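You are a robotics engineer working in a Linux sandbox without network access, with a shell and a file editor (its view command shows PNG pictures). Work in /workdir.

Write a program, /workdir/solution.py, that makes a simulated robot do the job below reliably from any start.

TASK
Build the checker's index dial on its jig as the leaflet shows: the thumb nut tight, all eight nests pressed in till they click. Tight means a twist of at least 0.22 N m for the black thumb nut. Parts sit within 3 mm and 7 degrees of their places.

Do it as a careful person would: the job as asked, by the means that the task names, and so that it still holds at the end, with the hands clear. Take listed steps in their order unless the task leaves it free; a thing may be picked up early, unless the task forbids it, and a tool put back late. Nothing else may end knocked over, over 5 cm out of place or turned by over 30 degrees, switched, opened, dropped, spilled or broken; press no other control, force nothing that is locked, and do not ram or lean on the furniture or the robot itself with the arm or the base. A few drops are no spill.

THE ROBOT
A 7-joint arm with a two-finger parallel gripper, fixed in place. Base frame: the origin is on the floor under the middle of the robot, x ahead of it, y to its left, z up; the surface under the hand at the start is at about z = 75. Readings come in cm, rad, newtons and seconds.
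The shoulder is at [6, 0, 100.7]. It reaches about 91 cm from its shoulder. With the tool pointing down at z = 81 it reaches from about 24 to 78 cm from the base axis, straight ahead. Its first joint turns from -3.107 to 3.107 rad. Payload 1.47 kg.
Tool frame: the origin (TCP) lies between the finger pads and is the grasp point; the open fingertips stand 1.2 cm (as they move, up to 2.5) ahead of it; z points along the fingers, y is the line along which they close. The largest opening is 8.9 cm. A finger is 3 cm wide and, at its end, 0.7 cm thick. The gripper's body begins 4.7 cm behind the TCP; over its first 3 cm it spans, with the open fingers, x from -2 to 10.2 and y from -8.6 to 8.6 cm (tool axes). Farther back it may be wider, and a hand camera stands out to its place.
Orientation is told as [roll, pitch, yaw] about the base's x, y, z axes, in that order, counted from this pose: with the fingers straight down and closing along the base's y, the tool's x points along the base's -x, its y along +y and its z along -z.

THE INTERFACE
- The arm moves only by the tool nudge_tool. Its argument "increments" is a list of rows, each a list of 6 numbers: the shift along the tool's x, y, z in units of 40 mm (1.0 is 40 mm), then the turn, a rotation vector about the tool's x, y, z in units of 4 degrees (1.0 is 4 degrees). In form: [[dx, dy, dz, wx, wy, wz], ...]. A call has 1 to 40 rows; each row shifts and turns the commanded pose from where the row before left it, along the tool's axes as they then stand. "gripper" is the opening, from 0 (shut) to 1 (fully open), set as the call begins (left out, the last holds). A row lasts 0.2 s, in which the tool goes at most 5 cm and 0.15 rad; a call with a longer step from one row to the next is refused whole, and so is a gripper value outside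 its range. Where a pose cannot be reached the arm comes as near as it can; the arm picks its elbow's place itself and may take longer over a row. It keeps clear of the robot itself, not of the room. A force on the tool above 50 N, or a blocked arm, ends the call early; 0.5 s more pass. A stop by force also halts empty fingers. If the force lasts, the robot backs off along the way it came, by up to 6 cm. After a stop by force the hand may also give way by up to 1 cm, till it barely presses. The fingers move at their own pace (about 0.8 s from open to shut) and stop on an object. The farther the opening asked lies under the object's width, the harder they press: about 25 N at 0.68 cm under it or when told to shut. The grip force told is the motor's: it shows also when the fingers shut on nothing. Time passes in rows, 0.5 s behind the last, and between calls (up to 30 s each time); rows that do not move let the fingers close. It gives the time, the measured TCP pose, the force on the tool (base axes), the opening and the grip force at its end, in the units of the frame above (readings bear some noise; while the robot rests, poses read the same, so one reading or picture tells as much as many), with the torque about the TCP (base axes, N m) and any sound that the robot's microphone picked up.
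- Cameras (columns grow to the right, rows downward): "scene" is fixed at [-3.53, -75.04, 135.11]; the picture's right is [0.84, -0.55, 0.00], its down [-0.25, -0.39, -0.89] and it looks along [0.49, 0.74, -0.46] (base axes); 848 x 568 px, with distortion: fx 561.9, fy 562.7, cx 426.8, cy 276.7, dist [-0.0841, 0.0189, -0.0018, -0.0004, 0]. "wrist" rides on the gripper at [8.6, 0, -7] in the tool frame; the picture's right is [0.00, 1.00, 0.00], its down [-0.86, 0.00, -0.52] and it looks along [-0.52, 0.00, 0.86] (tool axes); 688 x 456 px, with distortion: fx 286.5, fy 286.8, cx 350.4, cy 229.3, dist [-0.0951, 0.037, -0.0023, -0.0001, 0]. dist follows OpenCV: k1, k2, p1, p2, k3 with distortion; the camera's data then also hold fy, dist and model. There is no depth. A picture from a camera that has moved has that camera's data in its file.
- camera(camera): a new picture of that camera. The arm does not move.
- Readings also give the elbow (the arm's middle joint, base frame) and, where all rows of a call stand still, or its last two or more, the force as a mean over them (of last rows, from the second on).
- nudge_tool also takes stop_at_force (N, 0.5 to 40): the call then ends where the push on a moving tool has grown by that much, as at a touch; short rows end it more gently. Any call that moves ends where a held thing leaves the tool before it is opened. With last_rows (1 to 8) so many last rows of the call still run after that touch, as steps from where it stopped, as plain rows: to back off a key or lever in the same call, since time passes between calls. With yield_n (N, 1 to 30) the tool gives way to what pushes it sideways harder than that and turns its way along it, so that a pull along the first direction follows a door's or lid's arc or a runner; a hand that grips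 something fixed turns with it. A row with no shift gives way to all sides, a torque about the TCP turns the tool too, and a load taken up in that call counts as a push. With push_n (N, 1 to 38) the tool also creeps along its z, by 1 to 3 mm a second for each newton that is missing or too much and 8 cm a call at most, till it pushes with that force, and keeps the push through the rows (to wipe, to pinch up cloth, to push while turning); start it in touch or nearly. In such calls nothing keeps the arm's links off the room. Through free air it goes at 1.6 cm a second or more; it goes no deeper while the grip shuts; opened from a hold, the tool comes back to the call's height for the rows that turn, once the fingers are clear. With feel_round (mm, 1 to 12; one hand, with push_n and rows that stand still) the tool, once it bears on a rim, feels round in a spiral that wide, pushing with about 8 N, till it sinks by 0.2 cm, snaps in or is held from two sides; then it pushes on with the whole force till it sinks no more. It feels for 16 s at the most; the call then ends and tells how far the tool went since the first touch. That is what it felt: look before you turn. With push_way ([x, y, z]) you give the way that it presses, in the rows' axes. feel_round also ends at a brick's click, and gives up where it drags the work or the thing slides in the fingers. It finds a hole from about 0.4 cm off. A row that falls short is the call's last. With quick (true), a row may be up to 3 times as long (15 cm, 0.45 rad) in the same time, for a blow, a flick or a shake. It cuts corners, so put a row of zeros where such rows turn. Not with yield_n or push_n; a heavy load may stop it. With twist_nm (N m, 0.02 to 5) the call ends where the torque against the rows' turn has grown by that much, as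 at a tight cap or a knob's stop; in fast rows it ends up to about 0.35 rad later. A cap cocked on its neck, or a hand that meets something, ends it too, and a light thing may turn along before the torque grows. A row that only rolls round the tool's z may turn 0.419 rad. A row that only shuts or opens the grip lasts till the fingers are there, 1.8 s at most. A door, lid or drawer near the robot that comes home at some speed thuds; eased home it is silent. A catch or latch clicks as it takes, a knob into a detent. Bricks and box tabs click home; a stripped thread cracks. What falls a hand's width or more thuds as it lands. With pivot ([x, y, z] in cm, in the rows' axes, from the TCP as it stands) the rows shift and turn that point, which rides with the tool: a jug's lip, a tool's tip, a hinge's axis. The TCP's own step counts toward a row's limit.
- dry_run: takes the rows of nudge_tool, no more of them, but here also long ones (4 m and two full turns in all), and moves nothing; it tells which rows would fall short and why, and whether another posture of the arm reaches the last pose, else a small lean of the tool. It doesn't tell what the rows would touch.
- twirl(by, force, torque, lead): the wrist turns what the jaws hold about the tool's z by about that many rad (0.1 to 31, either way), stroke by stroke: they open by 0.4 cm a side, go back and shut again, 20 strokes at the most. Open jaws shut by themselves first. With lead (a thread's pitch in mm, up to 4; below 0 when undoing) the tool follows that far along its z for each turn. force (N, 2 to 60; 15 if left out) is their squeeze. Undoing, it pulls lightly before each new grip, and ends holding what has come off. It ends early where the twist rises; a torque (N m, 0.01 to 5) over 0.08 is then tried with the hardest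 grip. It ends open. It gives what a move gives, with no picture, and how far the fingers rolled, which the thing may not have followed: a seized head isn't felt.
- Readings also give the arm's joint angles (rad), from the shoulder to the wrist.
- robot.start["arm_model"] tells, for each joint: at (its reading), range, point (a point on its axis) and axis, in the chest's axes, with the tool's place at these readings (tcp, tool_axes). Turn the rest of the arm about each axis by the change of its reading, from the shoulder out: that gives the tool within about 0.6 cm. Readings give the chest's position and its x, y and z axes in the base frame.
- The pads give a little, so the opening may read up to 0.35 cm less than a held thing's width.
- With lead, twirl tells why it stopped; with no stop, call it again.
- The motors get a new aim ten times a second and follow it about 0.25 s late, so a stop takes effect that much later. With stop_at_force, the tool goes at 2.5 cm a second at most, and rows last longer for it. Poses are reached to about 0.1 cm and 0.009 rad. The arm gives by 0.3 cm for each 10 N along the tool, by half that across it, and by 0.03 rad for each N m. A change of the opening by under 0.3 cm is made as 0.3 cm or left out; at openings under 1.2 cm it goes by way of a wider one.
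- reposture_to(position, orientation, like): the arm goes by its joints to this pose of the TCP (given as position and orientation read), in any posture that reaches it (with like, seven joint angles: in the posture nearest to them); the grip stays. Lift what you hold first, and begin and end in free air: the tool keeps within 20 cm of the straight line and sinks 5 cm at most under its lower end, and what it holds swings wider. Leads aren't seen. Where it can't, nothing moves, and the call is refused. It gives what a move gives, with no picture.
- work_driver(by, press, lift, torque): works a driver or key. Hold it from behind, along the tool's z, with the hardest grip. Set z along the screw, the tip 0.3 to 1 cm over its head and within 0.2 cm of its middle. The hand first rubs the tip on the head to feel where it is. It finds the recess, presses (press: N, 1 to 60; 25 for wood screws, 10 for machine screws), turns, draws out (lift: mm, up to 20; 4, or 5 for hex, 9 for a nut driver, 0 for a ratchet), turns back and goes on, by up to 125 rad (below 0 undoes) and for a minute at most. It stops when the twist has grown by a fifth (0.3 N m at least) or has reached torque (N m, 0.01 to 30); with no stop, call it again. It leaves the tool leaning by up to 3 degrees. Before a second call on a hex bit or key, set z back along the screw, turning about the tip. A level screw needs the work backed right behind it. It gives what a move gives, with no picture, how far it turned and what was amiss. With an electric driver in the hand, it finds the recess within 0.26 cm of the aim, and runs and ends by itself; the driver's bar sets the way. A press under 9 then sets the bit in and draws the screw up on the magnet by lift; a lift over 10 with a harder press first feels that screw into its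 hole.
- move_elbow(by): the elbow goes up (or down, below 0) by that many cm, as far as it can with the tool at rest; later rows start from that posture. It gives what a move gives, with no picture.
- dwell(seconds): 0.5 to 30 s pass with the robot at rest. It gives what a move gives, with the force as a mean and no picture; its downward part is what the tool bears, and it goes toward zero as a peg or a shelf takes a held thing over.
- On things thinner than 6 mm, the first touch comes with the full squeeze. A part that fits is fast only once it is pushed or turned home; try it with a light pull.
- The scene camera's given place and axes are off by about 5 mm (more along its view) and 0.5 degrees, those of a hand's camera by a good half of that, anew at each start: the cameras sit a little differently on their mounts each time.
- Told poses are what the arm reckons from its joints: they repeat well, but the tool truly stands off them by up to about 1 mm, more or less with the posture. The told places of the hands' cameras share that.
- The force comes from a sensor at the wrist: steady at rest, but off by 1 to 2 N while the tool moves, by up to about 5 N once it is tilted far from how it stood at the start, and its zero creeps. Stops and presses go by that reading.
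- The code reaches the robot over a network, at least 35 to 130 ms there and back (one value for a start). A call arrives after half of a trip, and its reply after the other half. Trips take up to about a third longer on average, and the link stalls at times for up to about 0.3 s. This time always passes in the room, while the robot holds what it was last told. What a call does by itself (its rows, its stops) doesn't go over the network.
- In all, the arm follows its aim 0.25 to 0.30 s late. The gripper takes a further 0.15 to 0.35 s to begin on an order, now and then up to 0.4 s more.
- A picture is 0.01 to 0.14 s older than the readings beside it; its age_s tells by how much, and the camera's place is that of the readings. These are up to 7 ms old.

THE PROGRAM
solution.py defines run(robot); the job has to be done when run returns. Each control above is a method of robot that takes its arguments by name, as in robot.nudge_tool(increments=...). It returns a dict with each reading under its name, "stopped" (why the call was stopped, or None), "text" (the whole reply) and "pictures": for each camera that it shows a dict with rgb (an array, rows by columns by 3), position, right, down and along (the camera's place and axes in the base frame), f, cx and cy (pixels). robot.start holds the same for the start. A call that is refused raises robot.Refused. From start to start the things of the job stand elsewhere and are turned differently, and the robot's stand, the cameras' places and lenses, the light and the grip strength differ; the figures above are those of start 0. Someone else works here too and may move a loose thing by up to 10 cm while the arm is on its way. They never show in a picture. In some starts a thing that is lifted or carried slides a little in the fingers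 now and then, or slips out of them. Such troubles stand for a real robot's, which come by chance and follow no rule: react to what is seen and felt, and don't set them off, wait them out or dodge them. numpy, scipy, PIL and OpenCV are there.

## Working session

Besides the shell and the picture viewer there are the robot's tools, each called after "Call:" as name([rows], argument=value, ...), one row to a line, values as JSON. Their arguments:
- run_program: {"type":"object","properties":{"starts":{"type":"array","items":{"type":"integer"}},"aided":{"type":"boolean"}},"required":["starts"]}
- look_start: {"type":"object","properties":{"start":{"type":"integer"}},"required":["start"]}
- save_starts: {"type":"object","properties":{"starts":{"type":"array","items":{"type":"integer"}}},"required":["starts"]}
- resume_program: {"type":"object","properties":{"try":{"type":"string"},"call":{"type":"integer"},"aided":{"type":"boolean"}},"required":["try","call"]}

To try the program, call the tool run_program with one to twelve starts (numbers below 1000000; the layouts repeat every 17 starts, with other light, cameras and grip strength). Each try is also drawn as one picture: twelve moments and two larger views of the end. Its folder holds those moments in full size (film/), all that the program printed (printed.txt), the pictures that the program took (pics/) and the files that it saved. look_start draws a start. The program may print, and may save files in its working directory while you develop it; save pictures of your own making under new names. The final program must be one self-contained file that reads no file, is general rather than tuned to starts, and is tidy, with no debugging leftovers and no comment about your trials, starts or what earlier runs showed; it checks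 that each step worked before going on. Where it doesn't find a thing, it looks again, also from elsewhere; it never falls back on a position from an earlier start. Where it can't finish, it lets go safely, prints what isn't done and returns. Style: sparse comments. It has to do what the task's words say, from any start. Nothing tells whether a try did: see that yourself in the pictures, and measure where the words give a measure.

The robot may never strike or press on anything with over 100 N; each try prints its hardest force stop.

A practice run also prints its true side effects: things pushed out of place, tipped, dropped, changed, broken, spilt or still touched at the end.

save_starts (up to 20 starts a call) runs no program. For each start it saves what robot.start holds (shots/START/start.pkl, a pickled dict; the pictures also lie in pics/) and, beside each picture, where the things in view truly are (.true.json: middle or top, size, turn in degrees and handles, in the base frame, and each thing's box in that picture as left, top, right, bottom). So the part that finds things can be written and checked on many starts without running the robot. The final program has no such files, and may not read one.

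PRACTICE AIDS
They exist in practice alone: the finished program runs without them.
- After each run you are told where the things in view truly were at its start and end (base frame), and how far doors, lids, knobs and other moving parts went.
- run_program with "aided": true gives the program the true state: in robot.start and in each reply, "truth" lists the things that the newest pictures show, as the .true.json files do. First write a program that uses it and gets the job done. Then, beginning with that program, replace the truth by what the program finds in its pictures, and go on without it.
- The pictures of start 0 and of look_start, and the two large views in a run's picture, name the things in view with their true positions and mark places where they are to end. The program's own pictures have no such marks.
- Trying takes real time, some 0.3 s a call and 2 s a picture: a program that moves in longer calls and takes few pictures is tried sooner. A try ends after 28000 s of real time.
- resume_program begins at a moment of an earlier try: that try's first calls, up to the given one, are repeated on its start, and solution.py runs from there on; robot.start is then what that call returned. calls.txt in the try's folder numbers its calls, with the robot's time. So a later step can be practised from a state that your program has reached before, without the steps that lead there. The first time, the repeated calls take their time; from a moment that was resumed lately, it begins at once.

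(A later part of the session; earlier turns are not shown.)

View /workdir/dev/o.png

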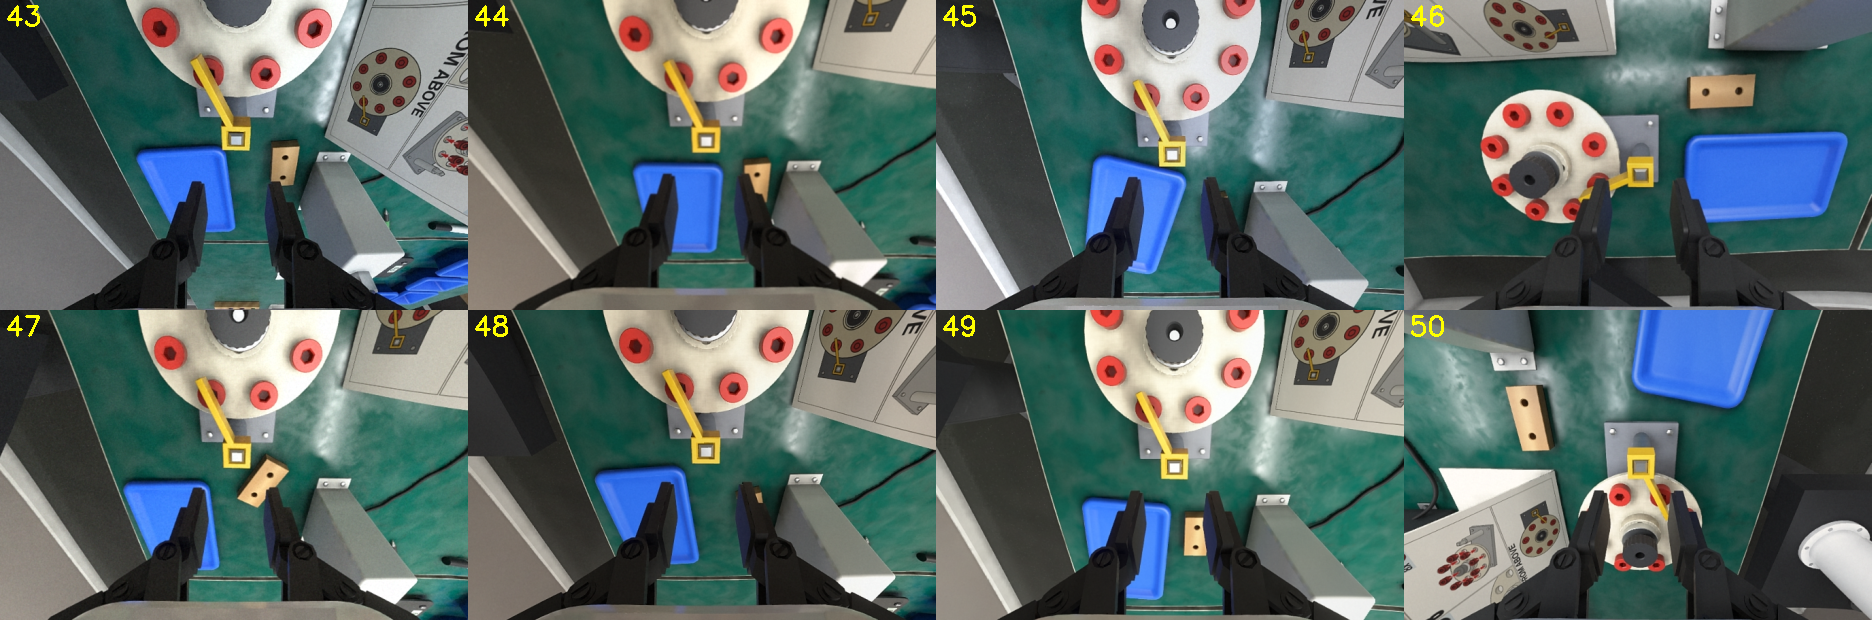

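Call:
run_program(starts=[34,35,36,37,38,39,40,41,42,111,222,333])

```text
start 34: the program ran to its end; ended at 1116 s after 546 calls; force stops 0; side effects: none; picture: runs/036_start34/film.png
truly, at the start (base frame, cm): bronze thrust ring middle [27.2, -2.9, 75.5], turned -61.0 degrees; dial hub middle [27.3, 12.1, 76.2], turned 32.0 degrees; index dial middle [31.8, 33.0, 76.1], turned -91.0 degrees; steel clamp ring middle [44.6, 21.8, 75.5], turned 93.0 degrees; steel dowel middle [44.5, -17.0, 77.4], turned -58.0 degrees; steel dowel middle [46.8, -20.8, 77.4], turned -58.0 degrees; yellow reject gate middle [58.6, -34.0, 76.0], turned 24.0 degrees; red nest middle [26.9, -15.9, 76.3], turned -91.0 degrees; red nest middle [26.8, -21.1, 76.3], turned -91.0 degrees; red nest middle [26.7, -26.3, 76.3], turned -91.0 degrees; red nest middle [26.6, -31.5, 76.3], turned -91.0 degrees; red nest middle [32.3, -16.0, 76.3], turned -91.0 degrees; red nest middle [32.2, -21.2, 76.3], turned -91.0 degrees; red nest middle [32.1, -26.4, 76.3], turned -91.0 degrees; red nest middle [32.0, -31.6, 76.3], turned -91.0 degrees; black thumb nut middle [50.4, 48.5, 76.1], turned 122.0 degrees
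truly, at the end (base frame, cm): index dial middle [39.8, 9.1, 81.5], turned -91.0 degrees; steel clamp ring middle [39.7, 9.0, 83.1], turned 95.0 degrees; yellow reject gate middle [38.8, 0.8, 83.7], turned -90.0 degrees; red nest middle [45.7, 6.5, 81.4], turned -47.0 degrees; red nest middle [42.3, 14.9, 81.4], turned -46.0 degrees; red nest middle [33.9, 11.6, 81.4], turned -78.0 degrees; red nest middle [37.3, 3.2, 81.4], turned -76.0 degrees; red nest middle [42.2, 3.1, 81.4], turned -76.0 degrees; red nest middle [45.8, 11.4, 81.4], turned -48.0 degrees; red nest middle [37.4, 15.0, 81.4], turned -120.0 degrees; red nest middle [33.9, 6.7, 81.4], turned -120.0 degrees; black thumb nut middle [39.8, 9.0, 84.7], turned 91.0 degrees; dowel holder middle [45.6, -18.9, 75.9], turned -58.0 degrees; leaflet middle [60.1, 21.4, 88.3], turned -91.0 degrees; nest tray middle [29.4, -23.8, 75.7], turned -91.0 degrees
The index dial is built.

start 35: the program ran to its end; ended at 1041 s after 563 calls; force stops 0; side effects: none; picture: runs/036_start35/film.png
truly, at the start (base frame, cm): bronze thrust ring middle [22.1, 32.5, 75.5], turned 95.0 degrees; dial hub middle [24.0, 53.8, 76.2], turned -48.0 degrees; index dial middle [13.9, 44.8, 76.1], turned -43.0 degrees; steel clamp ring middle [8.7, 63.0, 75.5], turned -149.0 degrees; steel dowel middle [53.2, 28.5, 77.4], turned -44.0 degrees; steel dowel middle [56.3, 25.4, 77.4], turned -44.0 degrees; yellow reject gate middle [49.2, 36.7, 76.0], turned 7.0 degrees; red nest middle [44.7, 11.8, 76.3], turned -42.0 degrees; red nest middle [48.6, 8.3, 76.3], turned -42.0 degrees; red nest middle [52.5, 4.9, 76.3], turned -42.0 degrees; red nest middle [56.4, 1.4, 76.3], turned -42.0 degrees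; red nest middle [48.3, 15.8, 76.3], turned -42.0 degrees; red nest middle [52.2, 12.4, 76.3], turned -42.0 degrees; red nest middle [56.1, 8.9, 76.3], turned -42.0 degrees; red nest middle [60.0, 5.4, 76.3], turned -42.0 degrees; black thumb nut middle [1.6, 52.6, 76.1], turned -157.0 degrees
truly, at the end (base frame, cm): bronze thrust ring middle [32.3, 38.0, 77.5], turned 94.0 degrees; index dial middle [32.4, 38.1, 81.5], turned -45.0 degrees; steel clamp ring middle [32.4, 38.1, 83.1], turned -149.0 degrees; yellow reject gate middle [37.5, 31.5, 83.7], turned -45.0 degrees; red nest middle [38.4, 40.5, 81.4], turned 2.0 degrees; red nest middle [30.0, 44.0, 81.4], turned 4.0 degrees; red nest middle [26.5, 35.7, 81.4], turned -26.0 degrees; red nest middle [34.9, 32.2, 81.4], turned -41.0 degrees; red nest middle [38.3, 35.6, 81.4], turned -24.0 degrees; red nest middle [34.9, 44.0, 81.4], turned -41.0 degrees; red nest middle [26.5, 40.6, 81.4], turned -71.0 degrees; red nest middle [30.0, 32.2, 81.4], turned 50.0 degrees; black thumb nut middle [32.4, 38.0, 84.7], turned 169.0 degrees; dowel holder middle [54.8, 26.9, 75.9], turned -44.0 degrees; nest tray middle [52.4, 8.6, 75.7], turned -42.0 degrees
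The index dial is built.

start 36: the program ran to its end; ended at 1080 s after 570 calls; force stops 0; side effects: none; picture: runs/036_start36/film.png
truly, at the start (base frame, cm): bronze thrust ring middle [46.3, 5.8, 75.5], turned -21.0 degrees; dial hub middle [29.2, -0.1, 76.2], turned 29.0 degrees; index dial middle [31.7, 14.7, 76.1], turned -96.0 degrees; steel clamp ring middle [39.8, 31.2, 75.5], turned -161.0 degrees; steel dowel middle [48.7, -29.9, 77.4], turned -90.0 degrees; steel dowel middle [48.7, -34.3, 77.4], turned -90.0 degrees; yellow reject gate middle [45.9, -42.1, 76.0], turned -173.0 degrees; red nest middle [27.8, -25.9, 76.3], turned -91.0 degrees; red nest middle [27.7, -31.1, 76.3], turned -91.0 degrees; red nest middle [27.7, -36.3, 76.3], turned -91.0 degrees; red nest middle [27.6, -41.5, 76.3], turned -91.0 degrees; red nest middle [33.2, -25.9, 76.3], turned -91.0 degrees; red nest middle [33.1, -31.1, 76.3], turned -91.0 degrees; red nest middle [33.1, -36.3, 76.3], turned -91.0 degrees; red nest middle [33.0, -41.5, 76.3], turned -91.0 degrees; black thumb nut middle [46.0, 20.0, 76.1], turned -143.0 degrees
truly, at the end (base frame, cm): bronze thrust ring middle [39.9, -6.0, 77.5], turned -19.0 degrees; dial hub middle [39.8, -6.0, 79.2], turned 92.0 degrees; index dial middle [39.8, -6.0, 81.5], turned -91.0 degrees; steel clamp ring middle [39.8, -6.0, 83.1], turned -165.0 degrees; yellow reject gate middle [38.8, -14.2, 83.7], turned -90.0 degrees; red nest middle [45.7, -8.5, 81.4], turned -46.0 degrees; red nest middle [42.3, -0.1, 81.4], turned -46.0 degrees; red nest middle [33.9, -3.5, 81.4], turned -136.0 degrees; red nest middle [37.3, -11.9, 81.4], turned -90.0 degrees; red nest middle [42.2,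 -11.9, 81.4], turned -77.0 degrees; red nest middle [45.8, -3.6, 81.4], turned -91.0 degrees; red nest middle [37.4, -0.1, 81.4], turned -123.0 degrees; red nest middle [33.9, -8.4, 81.4], turned -91.0 degrees; black thumb nut middle [39.8, -6.0, 84.7], turned 175.0 degrees; nest tray middle [30.4, -33.7, 75.7], turned -91.0 degrees; dowel holder middle [48.7, -32.1, 75.9], turned -90.0 degrees
The index dial is built.

start 37: the program ran to its end; ended at 1037 s after 554 calls; force stops 0; side effects: none; picture: runs/036_start37/film.png
truly, at the start (base frame, cm): bronze thrust ring middle [31.9, 17.1, 75.5], turned -40.0 degrees; dial hub middle [49.8, 25.1, 76.2], turned 153.0 degrees; index dial middle [34.7, 35.5, 76.1], turned -7.0 degrees; steel clamp ring middle [50.6, 50.4, 75.5], turned -71.0 degrees; steel dowel middle [54.6, -1.9, 77.4], turned -118.0 degrees; steel dowel middle [52.5, -5.8, 77.4], turned -118.0 degrees; yellow reject gate middle [67.8, -26.3, 76.0], turned 144.0 degrees; red nest middle [32.0, -11.5, 76.3], turned -90.0 degrees; red nest middle [32.1, -16.7, 76.3], turned -90.0 degrees; red nest middle [32.1, -21.9, 76.3], turned -90.0 degrees; red nest middle [32.1, -27.1, 76.3], turned -90.0 degrees; red nest middle [37.4, -11.4, 76.3], turned -90.0 degrees; red nest middle [37.5, -16.6, 76.3], turned -90.0 degrees; red nest middle [37.5, -21.8, 76.3], turned -90.0 degrees; red nest middle [37.5, -27.0, 76.3], turned -90.0 degrees; black thumb nut middle [32.4, 51.7, 76.1], turned 151.0 degrees
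truly, at the end (base frame, cm): bronze thrust ring middle [44.8, 14.0, 77.5], turned -41.0 degrees; index dial middle [44.8, 14.0, 81.5], turned -91.0 degrees; steel clamp ring middle [44.8, 14.0, 83.1], turned -88.0 degrees; yellow reject gate middle [43.8, 5.8, 83.7], turned -90.0 degrees; red nest middle [50.7, 11.5, 81.4], turned -43.0 degrees; red nest middle [47.4, 19.9, 81.4], turned -46.0 degrees; red nest middle [39.0, 16.6, 81.4], turned -136.0 degrees; red nest middle [42.2, 8.2, 81.4], turned -77.0 degrees; red nest middle [47.1, 8.1, 81.4], turned -76.0 degrees; red nest middle [50.8, 16.4, 81.4], turned -91.0 degrees; red nest middle [42.5, 20.0, 81.4], turned -121.0 degrees; red nest middle [38.9, 11.7, 81.4], turned -89.0 degrees; black thumb nut middle [44.8, 14.0, 84.7], turned 131.0 degrees; dowel holder middle [53.5, -3.9, 75.9], turned -118.0 degrees; nest tray middle [34.8, -19.2, 75.7], turned -90.0 degrees; leaflet middle [66.1, 27.1, 88.3], turned -89.0 degrees
The index dial is built.

start 38: the program ran to its end; ended at 1024 s after 555 calls; force stops 0; side effects: none; picture: runs/036_start38/film.png
truly, at the start (base frame, cm): bronze thrust ring middle [52.7, 39.0, 75.5], turned 31.0 degrees; dial hub middle [27.2, 56.4, 76.2], turned -108.0 degrees; index dial middle [12.4, 51.6, 76.1], turned -45.0 degrees; steel clamp ring middle [22.3, 39.7, 75.5], turned -158.0 degrees; steel dowel middle [54.2, 30.3, 77.4], turned -38.0 degrees; steel dowel middle [57.6, 27.6, 77.4], turned -38.0 degrees; yellow reject gate middle [72.2, 16.4, 76.0], turned -172.0 degrees; red nest middle [46.4, 14.9, 76.3], turned -37.0 degrees; red nest middle [50.5, 11.7, 76.3], turned -37.0 degrees; red nest middle [54.7, 8.6, 76.3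], turned -37.0 degrees; red nest middle [58.8, 5.4, 76.3], turned -37.0 degrees; red nest middle [49.7, 19.2, 76.3], turned -37.0 degrees; red nest middle [53.8, 16.0, 76.3], turned -37.0 degrees; red nest middle [57.9, 12.8, 76.3], turned -37.0 degrees; red nest middle [62.1, 9.7, 76.3], turned -37.0 degrees; black thumb nut middle [20.2, 66.6, 76.1], turned -169.0 degrees
truly, at the end (base frame, cm): index dial middle [35.9, 41.6, 81.5], turned -44.0 degrees; steel clamp ring middle [35.9, 41.6, 83.1], turned 173.0 degrees; yellow reject gate middle [41.0, 35.0, 83.7], turned -45.0 degrees; red nest middle [41.8, 44.2, 81.4], turned -5.0 degrees; red nest middle [33.4, 47.5, 81.4], turned -3.0 degrees; red nest middle [30.1, 39.1, 81.4], turned -36.0 degrees; red nest middle [38.5, 35.8, 81.4], turned -51.0 degrees; red nest middle [41.9, 39.3, 81.4], turned -39.0 degrees; red nest middle [38.3, 47.6, 81.4], turned -34.0 degrees; red nest middle [30.0, 44.0, 81.4], turned -66.0 degrees; red nest middle [33.6, 35.7, 81.4], turned 39.0 degrees; black thumb nut middle [35.9, 41.6, 84.7], turned 148.0 degrees; nest tray middle [54.2, 12.3, 75.7], turned -37.0 degrees; dowel holder middle [55.9, 28.9, 75.9], turned -38.0 degrees
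The index dial is built.

start 39: the program ran to its end; ended at 1017 s after 567 calls; force stops 0; side effects: none; picture: runs/036_start39/film.png
truly, at the start (base frame, cm): bronze thrust ring middle [53.2, 2.9, 75.5], turned -17.0 degrees; dial hub middle [51.8, 30.5, 76.2], turned 172.0 degrees; index dial middle [36.1, 20.9, 76.1], turned -169.0 degrees; steel clamp ring middle [48.0, 39.0, 75.5], turned -19.0 degrees; steel dowel middle [55.6, -15.8, 77.4], turned -100.0 degrees; steel dowel middle [54.8, -20.1, 77.4], turned -100.0 degrees; yellow reject gate middle [53.3, -34.3, 76.0], turned -94.0 degrees; red nest middle [35.3, -21.6, 76.3], turned -91.0 degrees; red nest middle [35.2, -26.8, 76.3], turned -91.0 degrees; red nest middle [35.1, -32.0, 76.3], turned -91.0 degrees; red nest middle [35.0, -37.2, 76.3], turned -91.0 degrees; red nest middle [40.7, -21.7, 76.3], turned -91.0 degrees; red nest middle [40.6, -26.9, 76.3], turned -91.0 degrees; red nest middle [40.5, -32.1, 76.3], turned -91.0 degrees; red nest middle [40.4, -37.3, 76.3], turned -91.0 degrees; black thumb nut middle [39.6, 40.2, 76.1], turned 43.0 degrees
truly, at the end (base frame, cm): index dial middle [44.9, -1.0, 81.5], turned -90.0 degrees; steel clamp ring middle [44.8, -0.9, 83.1], turned -19.0 degrees; yellow reject gate middle [43.8, -9.2, 83.7], turned -90.0 degrees; red nest middle [50.7, -3.5, 81.4], turned -47.0 degrees; red nest middle [47.3, 4.9, 81.4], turned -46.0 degrees; red nest middle [39.0, 1.5, 81.4], turned -136.0 degrees; red nest middle [42.4, -6.8, 81.4], turned -92.0 degrees; red nest middle [47.2, -6.9, 81.4], turned -79.0 degrees; red nest middle [50.8, 1.4, 81.4], turned -91.0 degrees; red nest middle [42.5, 5.0, 81.4], turned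 -122.0 degrees; red nest middle [38.9, -3.4, 81.4], turned -91.0 degrees; black thumb nut middle [44.8, -1.0, 84.7], turned 5.0 degrees; nest tray middle [37.9, -29.4, 75.7], turned -91.0 degrees; dowel holder middle [55.2, -18.0, 75.9], turned -100.0 degrees
The index dial is built.

start 40: the program ran to its end; ended at 1358 s after 686 calls; force stops 0; side effects: none; picture: runs/036_start40/film.png
truly, at the start (base frame, cm): bronze thrust ring middle [51.8, 13.9, 75.5], turned 165.0 degrees; dial hub middle [52.3, 25.9, 76.2], turned -165.0 degrees; index dial middle [35.5, 26.4, 76.1], turned -89.0 degrees; steel clamp ring middle [54.9, 44.4, 75.5], turned 152.0 degrees; steel dowel middle [53.6, -6.1, 77.4], turned -88.0 degrees; steel dowel middle [53.8, -10.5, 77.4], turned -88.0 degrees; yellow reject gate middle [61.1, -39.8, 76.0], turned 113.0 degrees; red nest middle [32.0, -20.7, 76.3], turned -79.0 degrees; red nest middle [33.0, -25.8, 76.3], turned -79.0 degrees; red nest middle [34.0, -30.8, 76.3], turned -79.0 degrees; red nest middle [35.1, -35.9, 76.3], turned -79.0 degrees; red nest middle [37.3, -19.6, 76.3], turned -79.0 degrees; red nest middle [38.3, -24.7, 76.3], turned -79.0 degrees; red nest middle [39.3, -29.8, 76.3], turned -79.0 degrees; red nest middle [40.4, -34.9, 76.3], turned -79.0 degrees; black thumb nut middle [39.7, 43.6, 76.1], turned -18.0 degrees
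truly, at the end (base frame, cm): index dial middle [44.8, 4.0, 81.5], turned -89.0 degrees; steel clamp ring middle [44.8, 4.0, 83.1], turned 153.0 degrees; yellow reject gate middle [43.7, -4.2, 83.8], turned -90.0 degrees; red nest middle [50.8, 1.7, 81.4], turned -48.0 degrees; red nest middle [47.2, 10.0, 81.4], turned -51.0 degrees; red nest middle [38.9, 6.4, 81.4], turned -78.0 degrees; red nest middle [42.5, -1.9, 81.4], turned -93.0 degrees; red nest middle [47.4, -1.8, 81.4], turned -81.0 degrees; red nest middle [50.7, 6.6, 81.4], turned -93.0 degrees; red nest middle [42.3, 9.9, 81.4], turned -6.0 degrees; red nest middle [39.0, 1.5, 81.4], turned -3.0 degrees; black thumb nut middle [44.8, 4.0, 84.7], turned -52.0 degrees; dowel holder middle [53.7, -8.3, 75.9], turned -88.0 degrees; nest tray middle [36.2, -27.8, 75.7], turned -79.0 degrees; leaflet middle [67.6, 18.4, 88.3], turned -90.0 degrees
thrust ring on the spindle: the fingers met something
gate on the post: the part slipped out of the fingers
The index dial is built.

start 41: the program ran to its end; ended at 1100 s after 606 calls; force stops 0; side effects: none; picture: runs/036_start41/film.png
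truly, at the start (base frame, cm): bronze thrust ring middle [56.7, 21.7, 75.5], turned 81.0 degrees; dial hub middle [55.9, 40.3, 76.2], turned -12.0 degrees; index dial middle [41.5, 28.7, 76.1], turned -96.0 degrees; steel clamp ring middle [42.8, 47.9, 75.5], turned 148.0 degrees; steel dowel middle [56.5, -16.6, 77.4], turned -86.0 degrees; steel dowel middle [56.9, -21.0, 77.4], turned -86.0 degrees; yellow reject gate middle [55.8, -30.2, 76.0], turned 169.0 degrees; red nest middle [37.9, -13.8, 76.3], turned -94.0 degrees; red nest middle [37.6, -19.0, 76.3], turned -94.0 degrees; red nest middle [37.2, -24.2, 76.3], turned -94.0 degrees; red nest middle [36.9, -29.3, 76.3], turned -94.0 degrees; red nest middle [43.3, -14.1, 76.3], turned -94.0 degrees; red nest middle [43.0, -19.3, 76.3], turned -94.0 degrees; red nest middle [42.6, -24.5, 76.3], turned -94.0 degrees; red nest middle [42.3, -29.7, 76.3], turned -94.0 degrees; black thumb nut middle [58.2, 51.5, 76.1], turned 12.0 degrees
truly, at the end (base frame, cm): index dial middle [49.9, 9.0, 81.5], turned -90.0 degrees; steel clamp ring middle [49.8, 9.1, 83.1], turned 148.0 degrees; yellow reject gate middle [48.8, 0.8, 83.7], turned -90.0 degrees; red nest middle [55.8, 6.6, 81.4], turned -51.0 degrees; red nest middle [43.9, 11.5, 81.4], turned -79.0 degrees; red nest middle [47.4, 3.1, 81.4], turned -95.0 degrees; red nest middle [52.3, 3.1, 81.4], turned -80.0 degrees; red nest middle [55.8, 11.5, 81.4], turned -95.0 degrees; red nest middle [47.4, 14.9, 81.4], turned -124.0 degrees; red nest middle [43.9, 6.6, 81.4], turned -125.0 degrees; black thumb nut middle [49.8, 9.0, 84.7], turned -22.0 degrees; nest tray middle [40.1, -21.7, 75.7], turned -94.0 degrees; dowel holder middle [56.7, -18.8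, 75.9], turned -86.0 degrees
The index dial is built.

start 42: the program ran to its end; ended at 1132 s after 640 calls; force stops 0; side effects: none; picture: runs/036_start42/film.png
truly, at the start (base frame, cm): bronze thrust ring middle [23.5, 57.3, 75.5], turned -9.0 degrees; dial hub middle [-4.6, 56.6, 76.2], turned 98.0 degrees; index dial middle [9.4, 48.4, 76.1], turned 122.0 degrees; steel clamp ring middle [11.6, 68.2, 75.5], turned 17.0 degrees; steel dowel middle [52.1, 26.9, 77.4], turned -68.0 degrees; steel dowel middle [53.7, 22.9, 77.4], turned -68.0 degrees; yellow reject gate middle [50.1, 44.3, 76.0], turned -90.0 degrees; red nest middle [36.0, 16.0, 76.3], turned -42.0 degrees; red nest middle [39.9, 12.5, 76.3], turned -42.0 degrees; red nest middle [43.8, 9.0, 76.3], turned -42.0 degrees; red nest middle [47.6, 5.5, 76.3], turned -42.0 degrees; red nest middle [39.6, 20.0, 76.3], turned -42.0 degrees; red nest middle [43.5, 16.5, 76.3], turned -42.0 degrees; red nest middle [47.4, 13.0, 76.3], turned -42.0 degrees; red nest middle [51.2, 9.6, 76.3], turned -42.0 degrees; black thumb nut middle [3.5, 65.2, 76.1], turned 41.0 degrees
truly, at the end (base frame, cm): bronze thrust ring middle [28.8, 41.6, 77.5], turned -8.0 degrees; index dial middle [28.9, 41.6, 81.5], turned 135.0 degrees; steel clamp ring middle [28.9, 41.6, 83.1], turned 17.0 degrees; yellow reject gate middle [33.9, 35.0, 83.7], turned -45.0 degrees; red nest middle [34.8, 44.1, 81.4], turned 5.0 degrees; red nest middle [26.5, 47.5, 81.4], turned -2.0 degrees; red nest middle [23.0, 39.2, 81.4], turned -25.0 degrees; red nest middle [31.3, 35.7, 81.4], turned -41.0 degrees; red nest middle [34.8, 39.2, 81.4], turned -27.0 degrees; red nest middle [31.4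, 47.5, 81.4], turned -39.0 degrees; red nest middle [23.0, 44.1, 81.4], turned -71.0 degrees; red nest middle [26.4, 35.7, 81.4], turned -71.0 degrees; black thumb nut middle [28.9, 41.6, 84.7], turned 11.0 degrees; nest tray middle [43.6, 12.8, 75.7], turned -42.0 degrees; dowel holder middle [52.8, 24.8, 75.9], turned -68.0 degrees
hub on the key: the part could not be lifted
The index dial is built.

start 111: the program ran to its end; ended at 1571 s after 844 calls; force stops 0; side effects: none; picture: runs/036_start111/film.png
truly, at the start (base frame, cm): bronze thrust ring middle [52.9, -3.5, 75.5], turned -93.0 degrees; dial hub middle [29.3, 34.9, 76.2], turned -23.0 degrees; index dial middle [37.8, 17.1, 76.1], turned -79.0 degrees; steel clamp ring middle [45.2, 33.5, 75.5], turned 3.0 degrees; steel dowel middle [52.4, -21.0, 77.4], turned -85.0 degrees; steel dowel middle [52.8, -25.4, 77.4], turned -85.0 degrees; yellow reject gate middle [51.8, -40.3, 76.0], turned 29.0 degrees; red nest middle [33.4, -24.8, 76.3], turned -86.0 degrees; red nest middle [33.8, -30.0, 76.3], turned -86.0 degrees; red nest middle [34.2, -35.2, 76.3], turned -86.0 degrees; red nest middle [34.6, -40.3, 76.3], turned -86.0 degrees; red nest middle [38.8, -24.4, 76.3], turned -86.0 degrees; red nest middle [39.2, -29.6, 76.3], turned -86.0 degrees; red nest middle [39.6, -34.8, 76.3], turned -86.0 degrees; red nest middle [40.0, -39.9, 76.3], turned -86.0 degrees; black thumb nut middle [52.8, 15.0, 76.1], turned 76.0 degrees
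truly, at the end (base frame, cm): bronze thrust ring middle [44.9, -1.0, 77.5], turned -58.0 degrees; dial hub middle [44.8, -1.0, 79.2], turned -91.0 degrees; index dial middle [44.8, -1.0, 81.5], turned -91.0 degrees; steel clamp ring middle [44.8, -1.0, 83.1], turned 3.0 degrees; yellow reject gate middle [43.8, -9.2, 83.7], turned -90.0 degrees; red nest middle [50.7, -3.5, 81.4], turned -40.0 degrees; red nest middle [47.4, 4.9, 81.4], turned -41.0 degrees; red nest middle [39.0, 1.6, 81.4], turned -70.0 degrees; red nest middle [42.3, -6.8, 81.4], turned -72.0 degrees; red nest middle [47.2, -6.9, 81.4], turned -69.0 degrees; red nest middle [50.8, 1.4, 81.4], turned -84.0 degrees; red nest middle [42.5, 5.0, 81.4], turned -117.0 degrees; red nest middle [38.9, -3.3, 81.4], turned -115.0 degrees; black thumb nut middle [44.8, -1.0, 84.7], turned -39.0 degrees; dowel holder middle [52.6, -23.2, 75.9], turned -85.0 degrees; nest tray middle [36.7, -32.4, 75.7], turned -86.0 degrees
clamp ring on the dial: the fingers did not close on the part
gate on the post: the part slipped out of the fingers
The index dial is built.

start 222: the program ran to its end; ended at 1066 s after 552 calls; force stops 0; side effects: none; picture: runs/036_start222/film.png
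truly, at the start (base frame, cm): bronze thrust ring middle [22.1, 32.5, 75.5], turned 95.0 degrees; dial hub middle [24.0, 53.8, 76.2], turned -48.0 degrees; index dial middle [13.9, 44.8, 76.1], turned -43.0 degrees; steel clamp ring middle [8.7, 63.0, 75.5], turned -149.0 degrees; steel dowel middle [53.2, 28.5, 77.4], turned -44.0 degrees; steel dowel middle [56.3, 25.4, 77.4], turned -44.0 degrees; yellow reject gate middle [49.2, 36.7, 76.0], turned 7.0 degrees; red nest middle [44.7, 11.8, 76.3], turned -42.0 degrees; red nest middle [48.6, 8.3, 76.3], turned -42.0 degrees; red nest middle [52.5, 4.9, 76.3], turned -42.0 degrees; red nest middle [56.4, 1.4, 76.3], turned -42.0 degrees; red nest middle [48.3, 15.8, 76.3], turned -42.0 degrees; red nest middle [52.2, 12.4, 76.3], turned -42.0 degrees; red nest middle [56.1, 8.9, 76.3], turned -42.0 degrees; red nest middle [60.0, 5.4, 76.3], turned -42.0 degrees; black thumb nut middle [1.6, 52.6, 76.1], turned -157.0 degrees
truly, at the end (base frame, cm): bronze thrust ring middle [32.4, 38.1, 77.5], turned 98.0 degrees; index dial middle [32.4, 38.0, 81.5], turned -47.0 degrees; steel clamp ring middle [32.4, 38.1, 83.1], turned -151.0 degrees; yellow reject gate middle [37.5, 31.5, 83.7], turned -45.0 degrees; red nest middle [38.5, 40.3, 81.4], turned 2.0 degrees; red nest middle [30.2, 44.0, 81.4], turned 2.0 degrees; red nest middle [26.4, 35.8, 81.4], turned -28.0 degrees; red nest middle [34.7, 32.0, 81.4], turned -42.0 degrees; red nest middle [38.3, 35.4, 81.4], turned -28.0 degrees; red nest middle [35.1, 43.9, 81.4], turned -43.0 degrees; red nest middle [26.6, 40.7, 81.4], turned -73.0 degrees; red nest middle [29.8, 32.2, 81.4], turned 47.0 degrees; black thumb nut middle [32.4, 38.0, 84.7], turned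 172.0 degrees; dowel holder middle [54.9, 26.9, 75.9], turned -43.0 degrees; nest tray middle [52.4, 8.6, 75.7], turned -42.0 degrees
The index dial is built.

start 333: the program ran to its end; ended at 1611 s after 694 calls; force stops 0; side effects: none; picture: runs/036_start333/film.png
truly, at the start (base frame, cm): bronze thrust ring middle [35.8, -18.8, 75.5], turned -144.0 degrees; dial hub middle [52.6, 17.5, 76.2], turned -90.0 degrees; index dial middle [35.4, 8.9, 76.1], turned 31.0 degrees; steel clamp ring middle [47.9, 28.2, 75.5], turned -11.0 degrees; steel dowel middle [52.9, -32.5, 77.4], turned -84.0 degrees; steel dowel middle [53.4, -36.9, 77.4], turned -84.0 degrees; yellow reject gate middle [57.3, -24.1, 76.0], turned 26.0 degrees; red nest middle [37.5, -35.4, 76.3], turned -91.0 degrees; red nest middle [37.4, -40.6, 76.3], turned -91.0 degrees; red nest middle [37.3, -45.8, 76.3], turned -91.0 degrees; red nest middle [37.1, -51.0, 76.3], turned -91.0 degrees; red nest middle [42.9, -35.5, 76.3], turned -91.0 degrees; red nest middle [42.8, -40.7, 76.3], turned -91.0 degrees; red nest middle [42.7, -45.9, 76.3], turned -91.0 degrees; red nest middle [42.5, -51.1, 76.3], turned -91.0 degrees; black thumb nut middle [32.6, 27.2, 76.1], turned 160.0 degrees
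truly, at the end (base frame, cm): bronze thrust ring middle [44.8, -11.0, 77.5], turned -145.0 degrees; index dial middle [44.8, -11.0, 81.5], turned 88.0 degrees; steel clamp ring middle [44.8, -11.0, 83.1], turned -14.0 degrees; yellow reject gate middle [43.8, -19.2, 83.7], turned -90.0 degrees; red nest middle [50.6, -13.6, 81.4], turned 12.0 degrees; red nest middle [47.4, -5.1, 81.4], turned -48.0 degrees; red nest middle [38.9, -8.3, 81.4], turned -138.0 degrees; red nest middle [42.2, -16.8, 81.4], turned -81.0 degrees; red nest middle [47.0, -16.9, 81.4], turned -75.0 degrees; red nest middle [50.8, -8.7, 81.4], turned -93.0 degrees; red nest middle [42.5, -5.0, 81.4], turned -128.0 degrees; red nest middle [38.8, -13.2, 81.4], turned -3.0 degrees; black thumb nut middle [44.8, -11.0, 84.7], turned 139.0 degrees; dowel holder middle [53.1, -34.7, 75.9], turned -84.0 degrees; nest tray middle [40.0, -43.2, 75.7], turned -91.0 degrees
thumb nut tight: the nut does not come tight
The index dial is built.
```

```bash
cd /workdir && cmp solution.py dev/final_v1.py && echo same; ls; ls -d */036* 036* 2>/dev/null; cat dev/ends.py
```

```text
same
__pycache__
dev
pics
runs
shots
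solution.py
start0
runs/036_start111
runs/036_start222
runs/036_start333
runs/036_start34
runs/036_start35
runs/036_start36
runs/036_start37
runs/036_start38
runs/036_start39
runs/036_start40
runs/036_start41
runs/036_start42
import sys,glob,json,cv2,numpy as np,re
ims=[]
for d in sorted(glob.glob(f'/workdir/runs/{sys.argv[1]}_*')):
    f=sorted(glob.glob(d+'/pics/*_wrist.png'),key=lambda p:int(re.search(r'(\d+)_wrist',p)[1]))[-1]
    im=cv2.resize(cv2.imread(f),None,fx=.68,fy=.68,interpolation=cv2.INTER_AREA); cv2.putText(im,d.split('start')[-1],(5,25),0,.9,(0,255,255),2); ims.append(im)
while len(ims)%4: ims.append(0*ims[0])
cv2.imwrite('/workdir/dev/o.png',np.vstack([np.hstack(ims[k:k+4]) for k in range(0,len(ims),4)]))
```

```bash
cd /workdir && python dev/ends.py 036; cat runs/036_start333/printed.txt; grep -n -i twirl runs/036_start333/calls.txt | cut -c1-400; ls runs/036_start333
```

```text
thumb nut tight: the nut does not come tight
The index dial is built.
254:254 471.9 s twirl
255:255 526.4 s twirl
256:256 557.4 s twirl
386:386 836.9 s twirl
387:387 894.1 s twirl
388:388 942.3 s twirl
399:399 1015.1 s twirl
400:400 1070.7 s twirl
401:401 1099.3 s twirl
402:402 1112.2 s twirl
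calls.txt
film
film.png
pics
printed.txt
solution.py
```

View /workdir/dev/o.png

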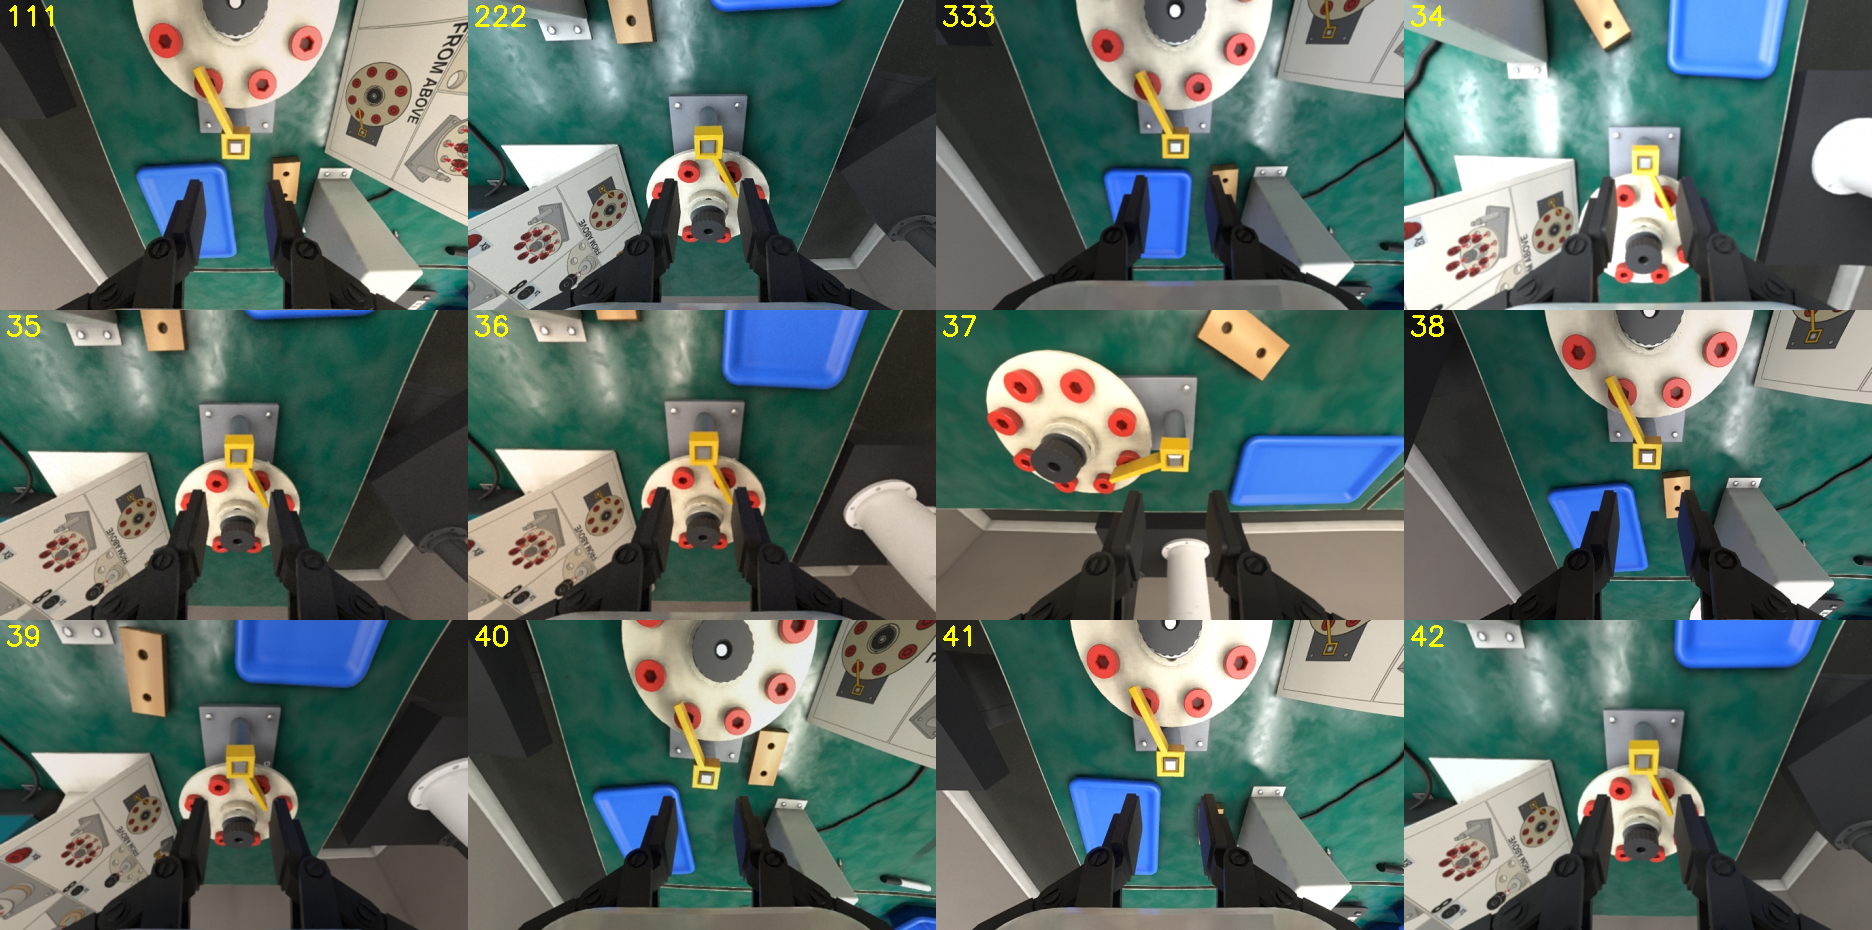

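```bash
cd /workdir && sed -n 240,275p runs/036_start333/calls.txt; echo ...; sed -n 375,410p runs/036_start333/calls.txt; grep -n "does not come tight" -B45 -A25 solution.py; ls runs/036_start41/pics | tail -20
```

```text
240 393.8 s camera
241 395.6 s nudge_tool
242 396.8 s nudge_tool
243 398.3 s nudge_tool
244 399.7 s nudge_tool
245 400.9 s reposture_to
246 402.5 s nudge_tool
247 403.6 s reposture_to
248 403.7 s camera
249 405.3 s nudge_tool
250 409.7 s nudge_tool
251 415.3 s nudge_tool
252 416.3 s nudge_tool
253 418.3 s nudge_tool
254 471.9 s twirl
255 526.4 s twirl
256 557.4 s twirl
257 558.6 s nudge_tool
258 560.7 s nudge_tool
259 561.5 s nudge_tool
260 563.3 s nudge_tool
261 564.9 s nudge_tool
262 566.3 s nudge_tool
263 566.4 s camera
264 568.0 s nudge_tool
265 570.2 s nudge_tool
266 572.3 s reposture_to
267 573.7 s nudge_tool
268 574.9 s reposture_to
269 576.1 s reposture_to
270 577.3 s reposture_to
271 578.5 s reposture_to
272 579.6 s reposture_to
273 579.7 s camera
274 581.0 s reposture_to
275 582.2 s reposture_to
...
375 748.6 s reposture_to
376 748.6 s camera
377 755.2 s nudge_tool
378 756.8 s nudge_tool
379 758.5 s nudge_tool
380 759.6 s reposture_to
381 761.2 s nudge_tool
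382 762.8 s nudge_tool
383 763.8 s nudge_tool
384 767.6 s nudge_tool
385 769.3 s nudge_tool
386 836.9 s twirl
387 894.1 s twirl
388 942.3 s twirl
389 944.1 s nudge_tool
390 945.4 s nudge_tool
391 946.4 s reposture_to
392 948.0 s nudge_tool
393 948.1 s camera
394 949.4 s nudge_tool
395 953.3 s nudge_tool
396 959.0 s nudge_tool
397 960.0 s nudge_tool
398 961.9 s nudge_tool
399 1015.1 s twirl
400 1070.7 s twirl
401 1099.3 s twirl
402 1112.2 s twirl
403 1113.6 s nudge_tool
404 1114.7 s nudge_tool
405 1114.8 s camera
406 1116.5 s nudge_tool
407 1118.5 s nudge_tool
408 1120.4 s reposture_to
409 1121.5 s reposture_to
410 1122.5 s reposture_to
1545-        arm = self.arm
1546-        if -0.3 < self.touch(NEST, place, 0.8) < 0.7:
1547-            for push in (24, 35):
1548-                if 'snap' not in arm.sounds:
1549-                    arm.press(push)
1550-        self.draw_out()
1551-        self.set_jaws(FULL_OPENING)
1552-
1553-    def draw_out(self):
1554-        """Raises the hand straight up, clear of the spindle."""
1555-        arm = self.arm
1556-        lowest = apply(arm.tool, self.riding_points())[:, 2].min()
1557-        if lowest < CARRY - 1:
1558-            arm.move(above(arm.aim, 3), 0.5)
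1559-            arm.move(above(arm.aim, max(CARRY - lowest - 3, 0)), 1.5)
1560-
1561-    def start_thread(self, place):
1562-        """Sets the nut on the thread and turns it without letting go, till it withstands a light pull."""
1563-        arm = self.arm
1564-        for aside in ((0, 0), (0.2, 0), (-0.2, 0), (0, 0.2), (0, -0.2)):
1565-            turn = azimuth(place[:3, 3]) + rad(300) - self.goal_for(place)[3]
1566-            goal = self.hover(place @ pose(yaw=turn))
1567-            goal[:2] += arm.tool[:2, :2] @ aside
1568-            arm.move(above(goal, 1.6), 2)
1569-            arm.move(above(goal, 0.3), 0.06, stop_at_force=4)
1570-            arm.screw(rad(200), 5)
1571-            arm.move(above(arm.aim, 0.15), 0.1)
1572-            low = arm.state[2]
1573-            arm.move(above(arm.aim, 0.6), 0.05, stop_at_force=5)
1574-            if self.holding() and arm.state[2] < low + 0.2:
1575-                return
1576-            self.draw_out()
1577-        raise Trouble('the nut does not take the thread')
1578-
1579-    def screw_on(self, place):
1580-        arm = self.arm
1581-        self.start_thread(place)
1582-        self.held = None
1583-        start, tight = arm.state[2], 0
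1584-        for _ in range(8):
1585-            arm.twirl(12, NUT_TORQUE)
1586-            tight += 'torque asked' in (arm.reply['stopped'] or '')
1587-            if tight == 2 or arm.gap < 1:
1588-                break
1589-        if tight < 2 or arm.state[2] > start - 0.4:
1590:            raise Trouble('the nut does not come tight')
1591-
1592-    def unscrew(self):
1593-        for _ in range(5):
1594-            self.arm.twirl(-12, 1.0)
1595-            if self.holding() and self.arm.gap < NUT.width + 0.3:
1596-                return
1597-        self.held = None
1598-        raise Trouble('the nut does not come off')
1599-
1600-    def release(self):
1601-        if self.held:
1602-            self.arm.grip(span(self.held.kind, inv(self.held.T)) + PLAY)
1603-        self.held = None
1604-        self.arm.move(above(self.arm.aim, 3), 1)
1605-        self.arm.move(above(self.arm.aim, 5))
1606-
1607-    def set_down(self, spot):
1608-        goal = self.hover(spot, BENCH)
1609-        self.arm.move(above(goal, 2.5), 2)
1610-        self.arm.move(above(goal, -0.4), 0.12, stop_at_force=4)
1611-        self.release()
1612-
1613-    def put_back(self):
1614-        """Frees the hand: what it holds goes back to where it came from."""
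1615-        if self.holding():
576_wrist.json
576_wrist.png
591_wrist.json
591_wrist.png
602_wrist.json
602_wrist.png
606_wrist.json
606_wrist.png
617_wrist.json
617_wrist.png
632_wrist.json
632_wrist.png
638_wrist.json
638_wrist.png
642_wrist.json
642_wrist.png
649_wrist.json
649_wrist.png
655_wrist.json
655_wrist.png
```

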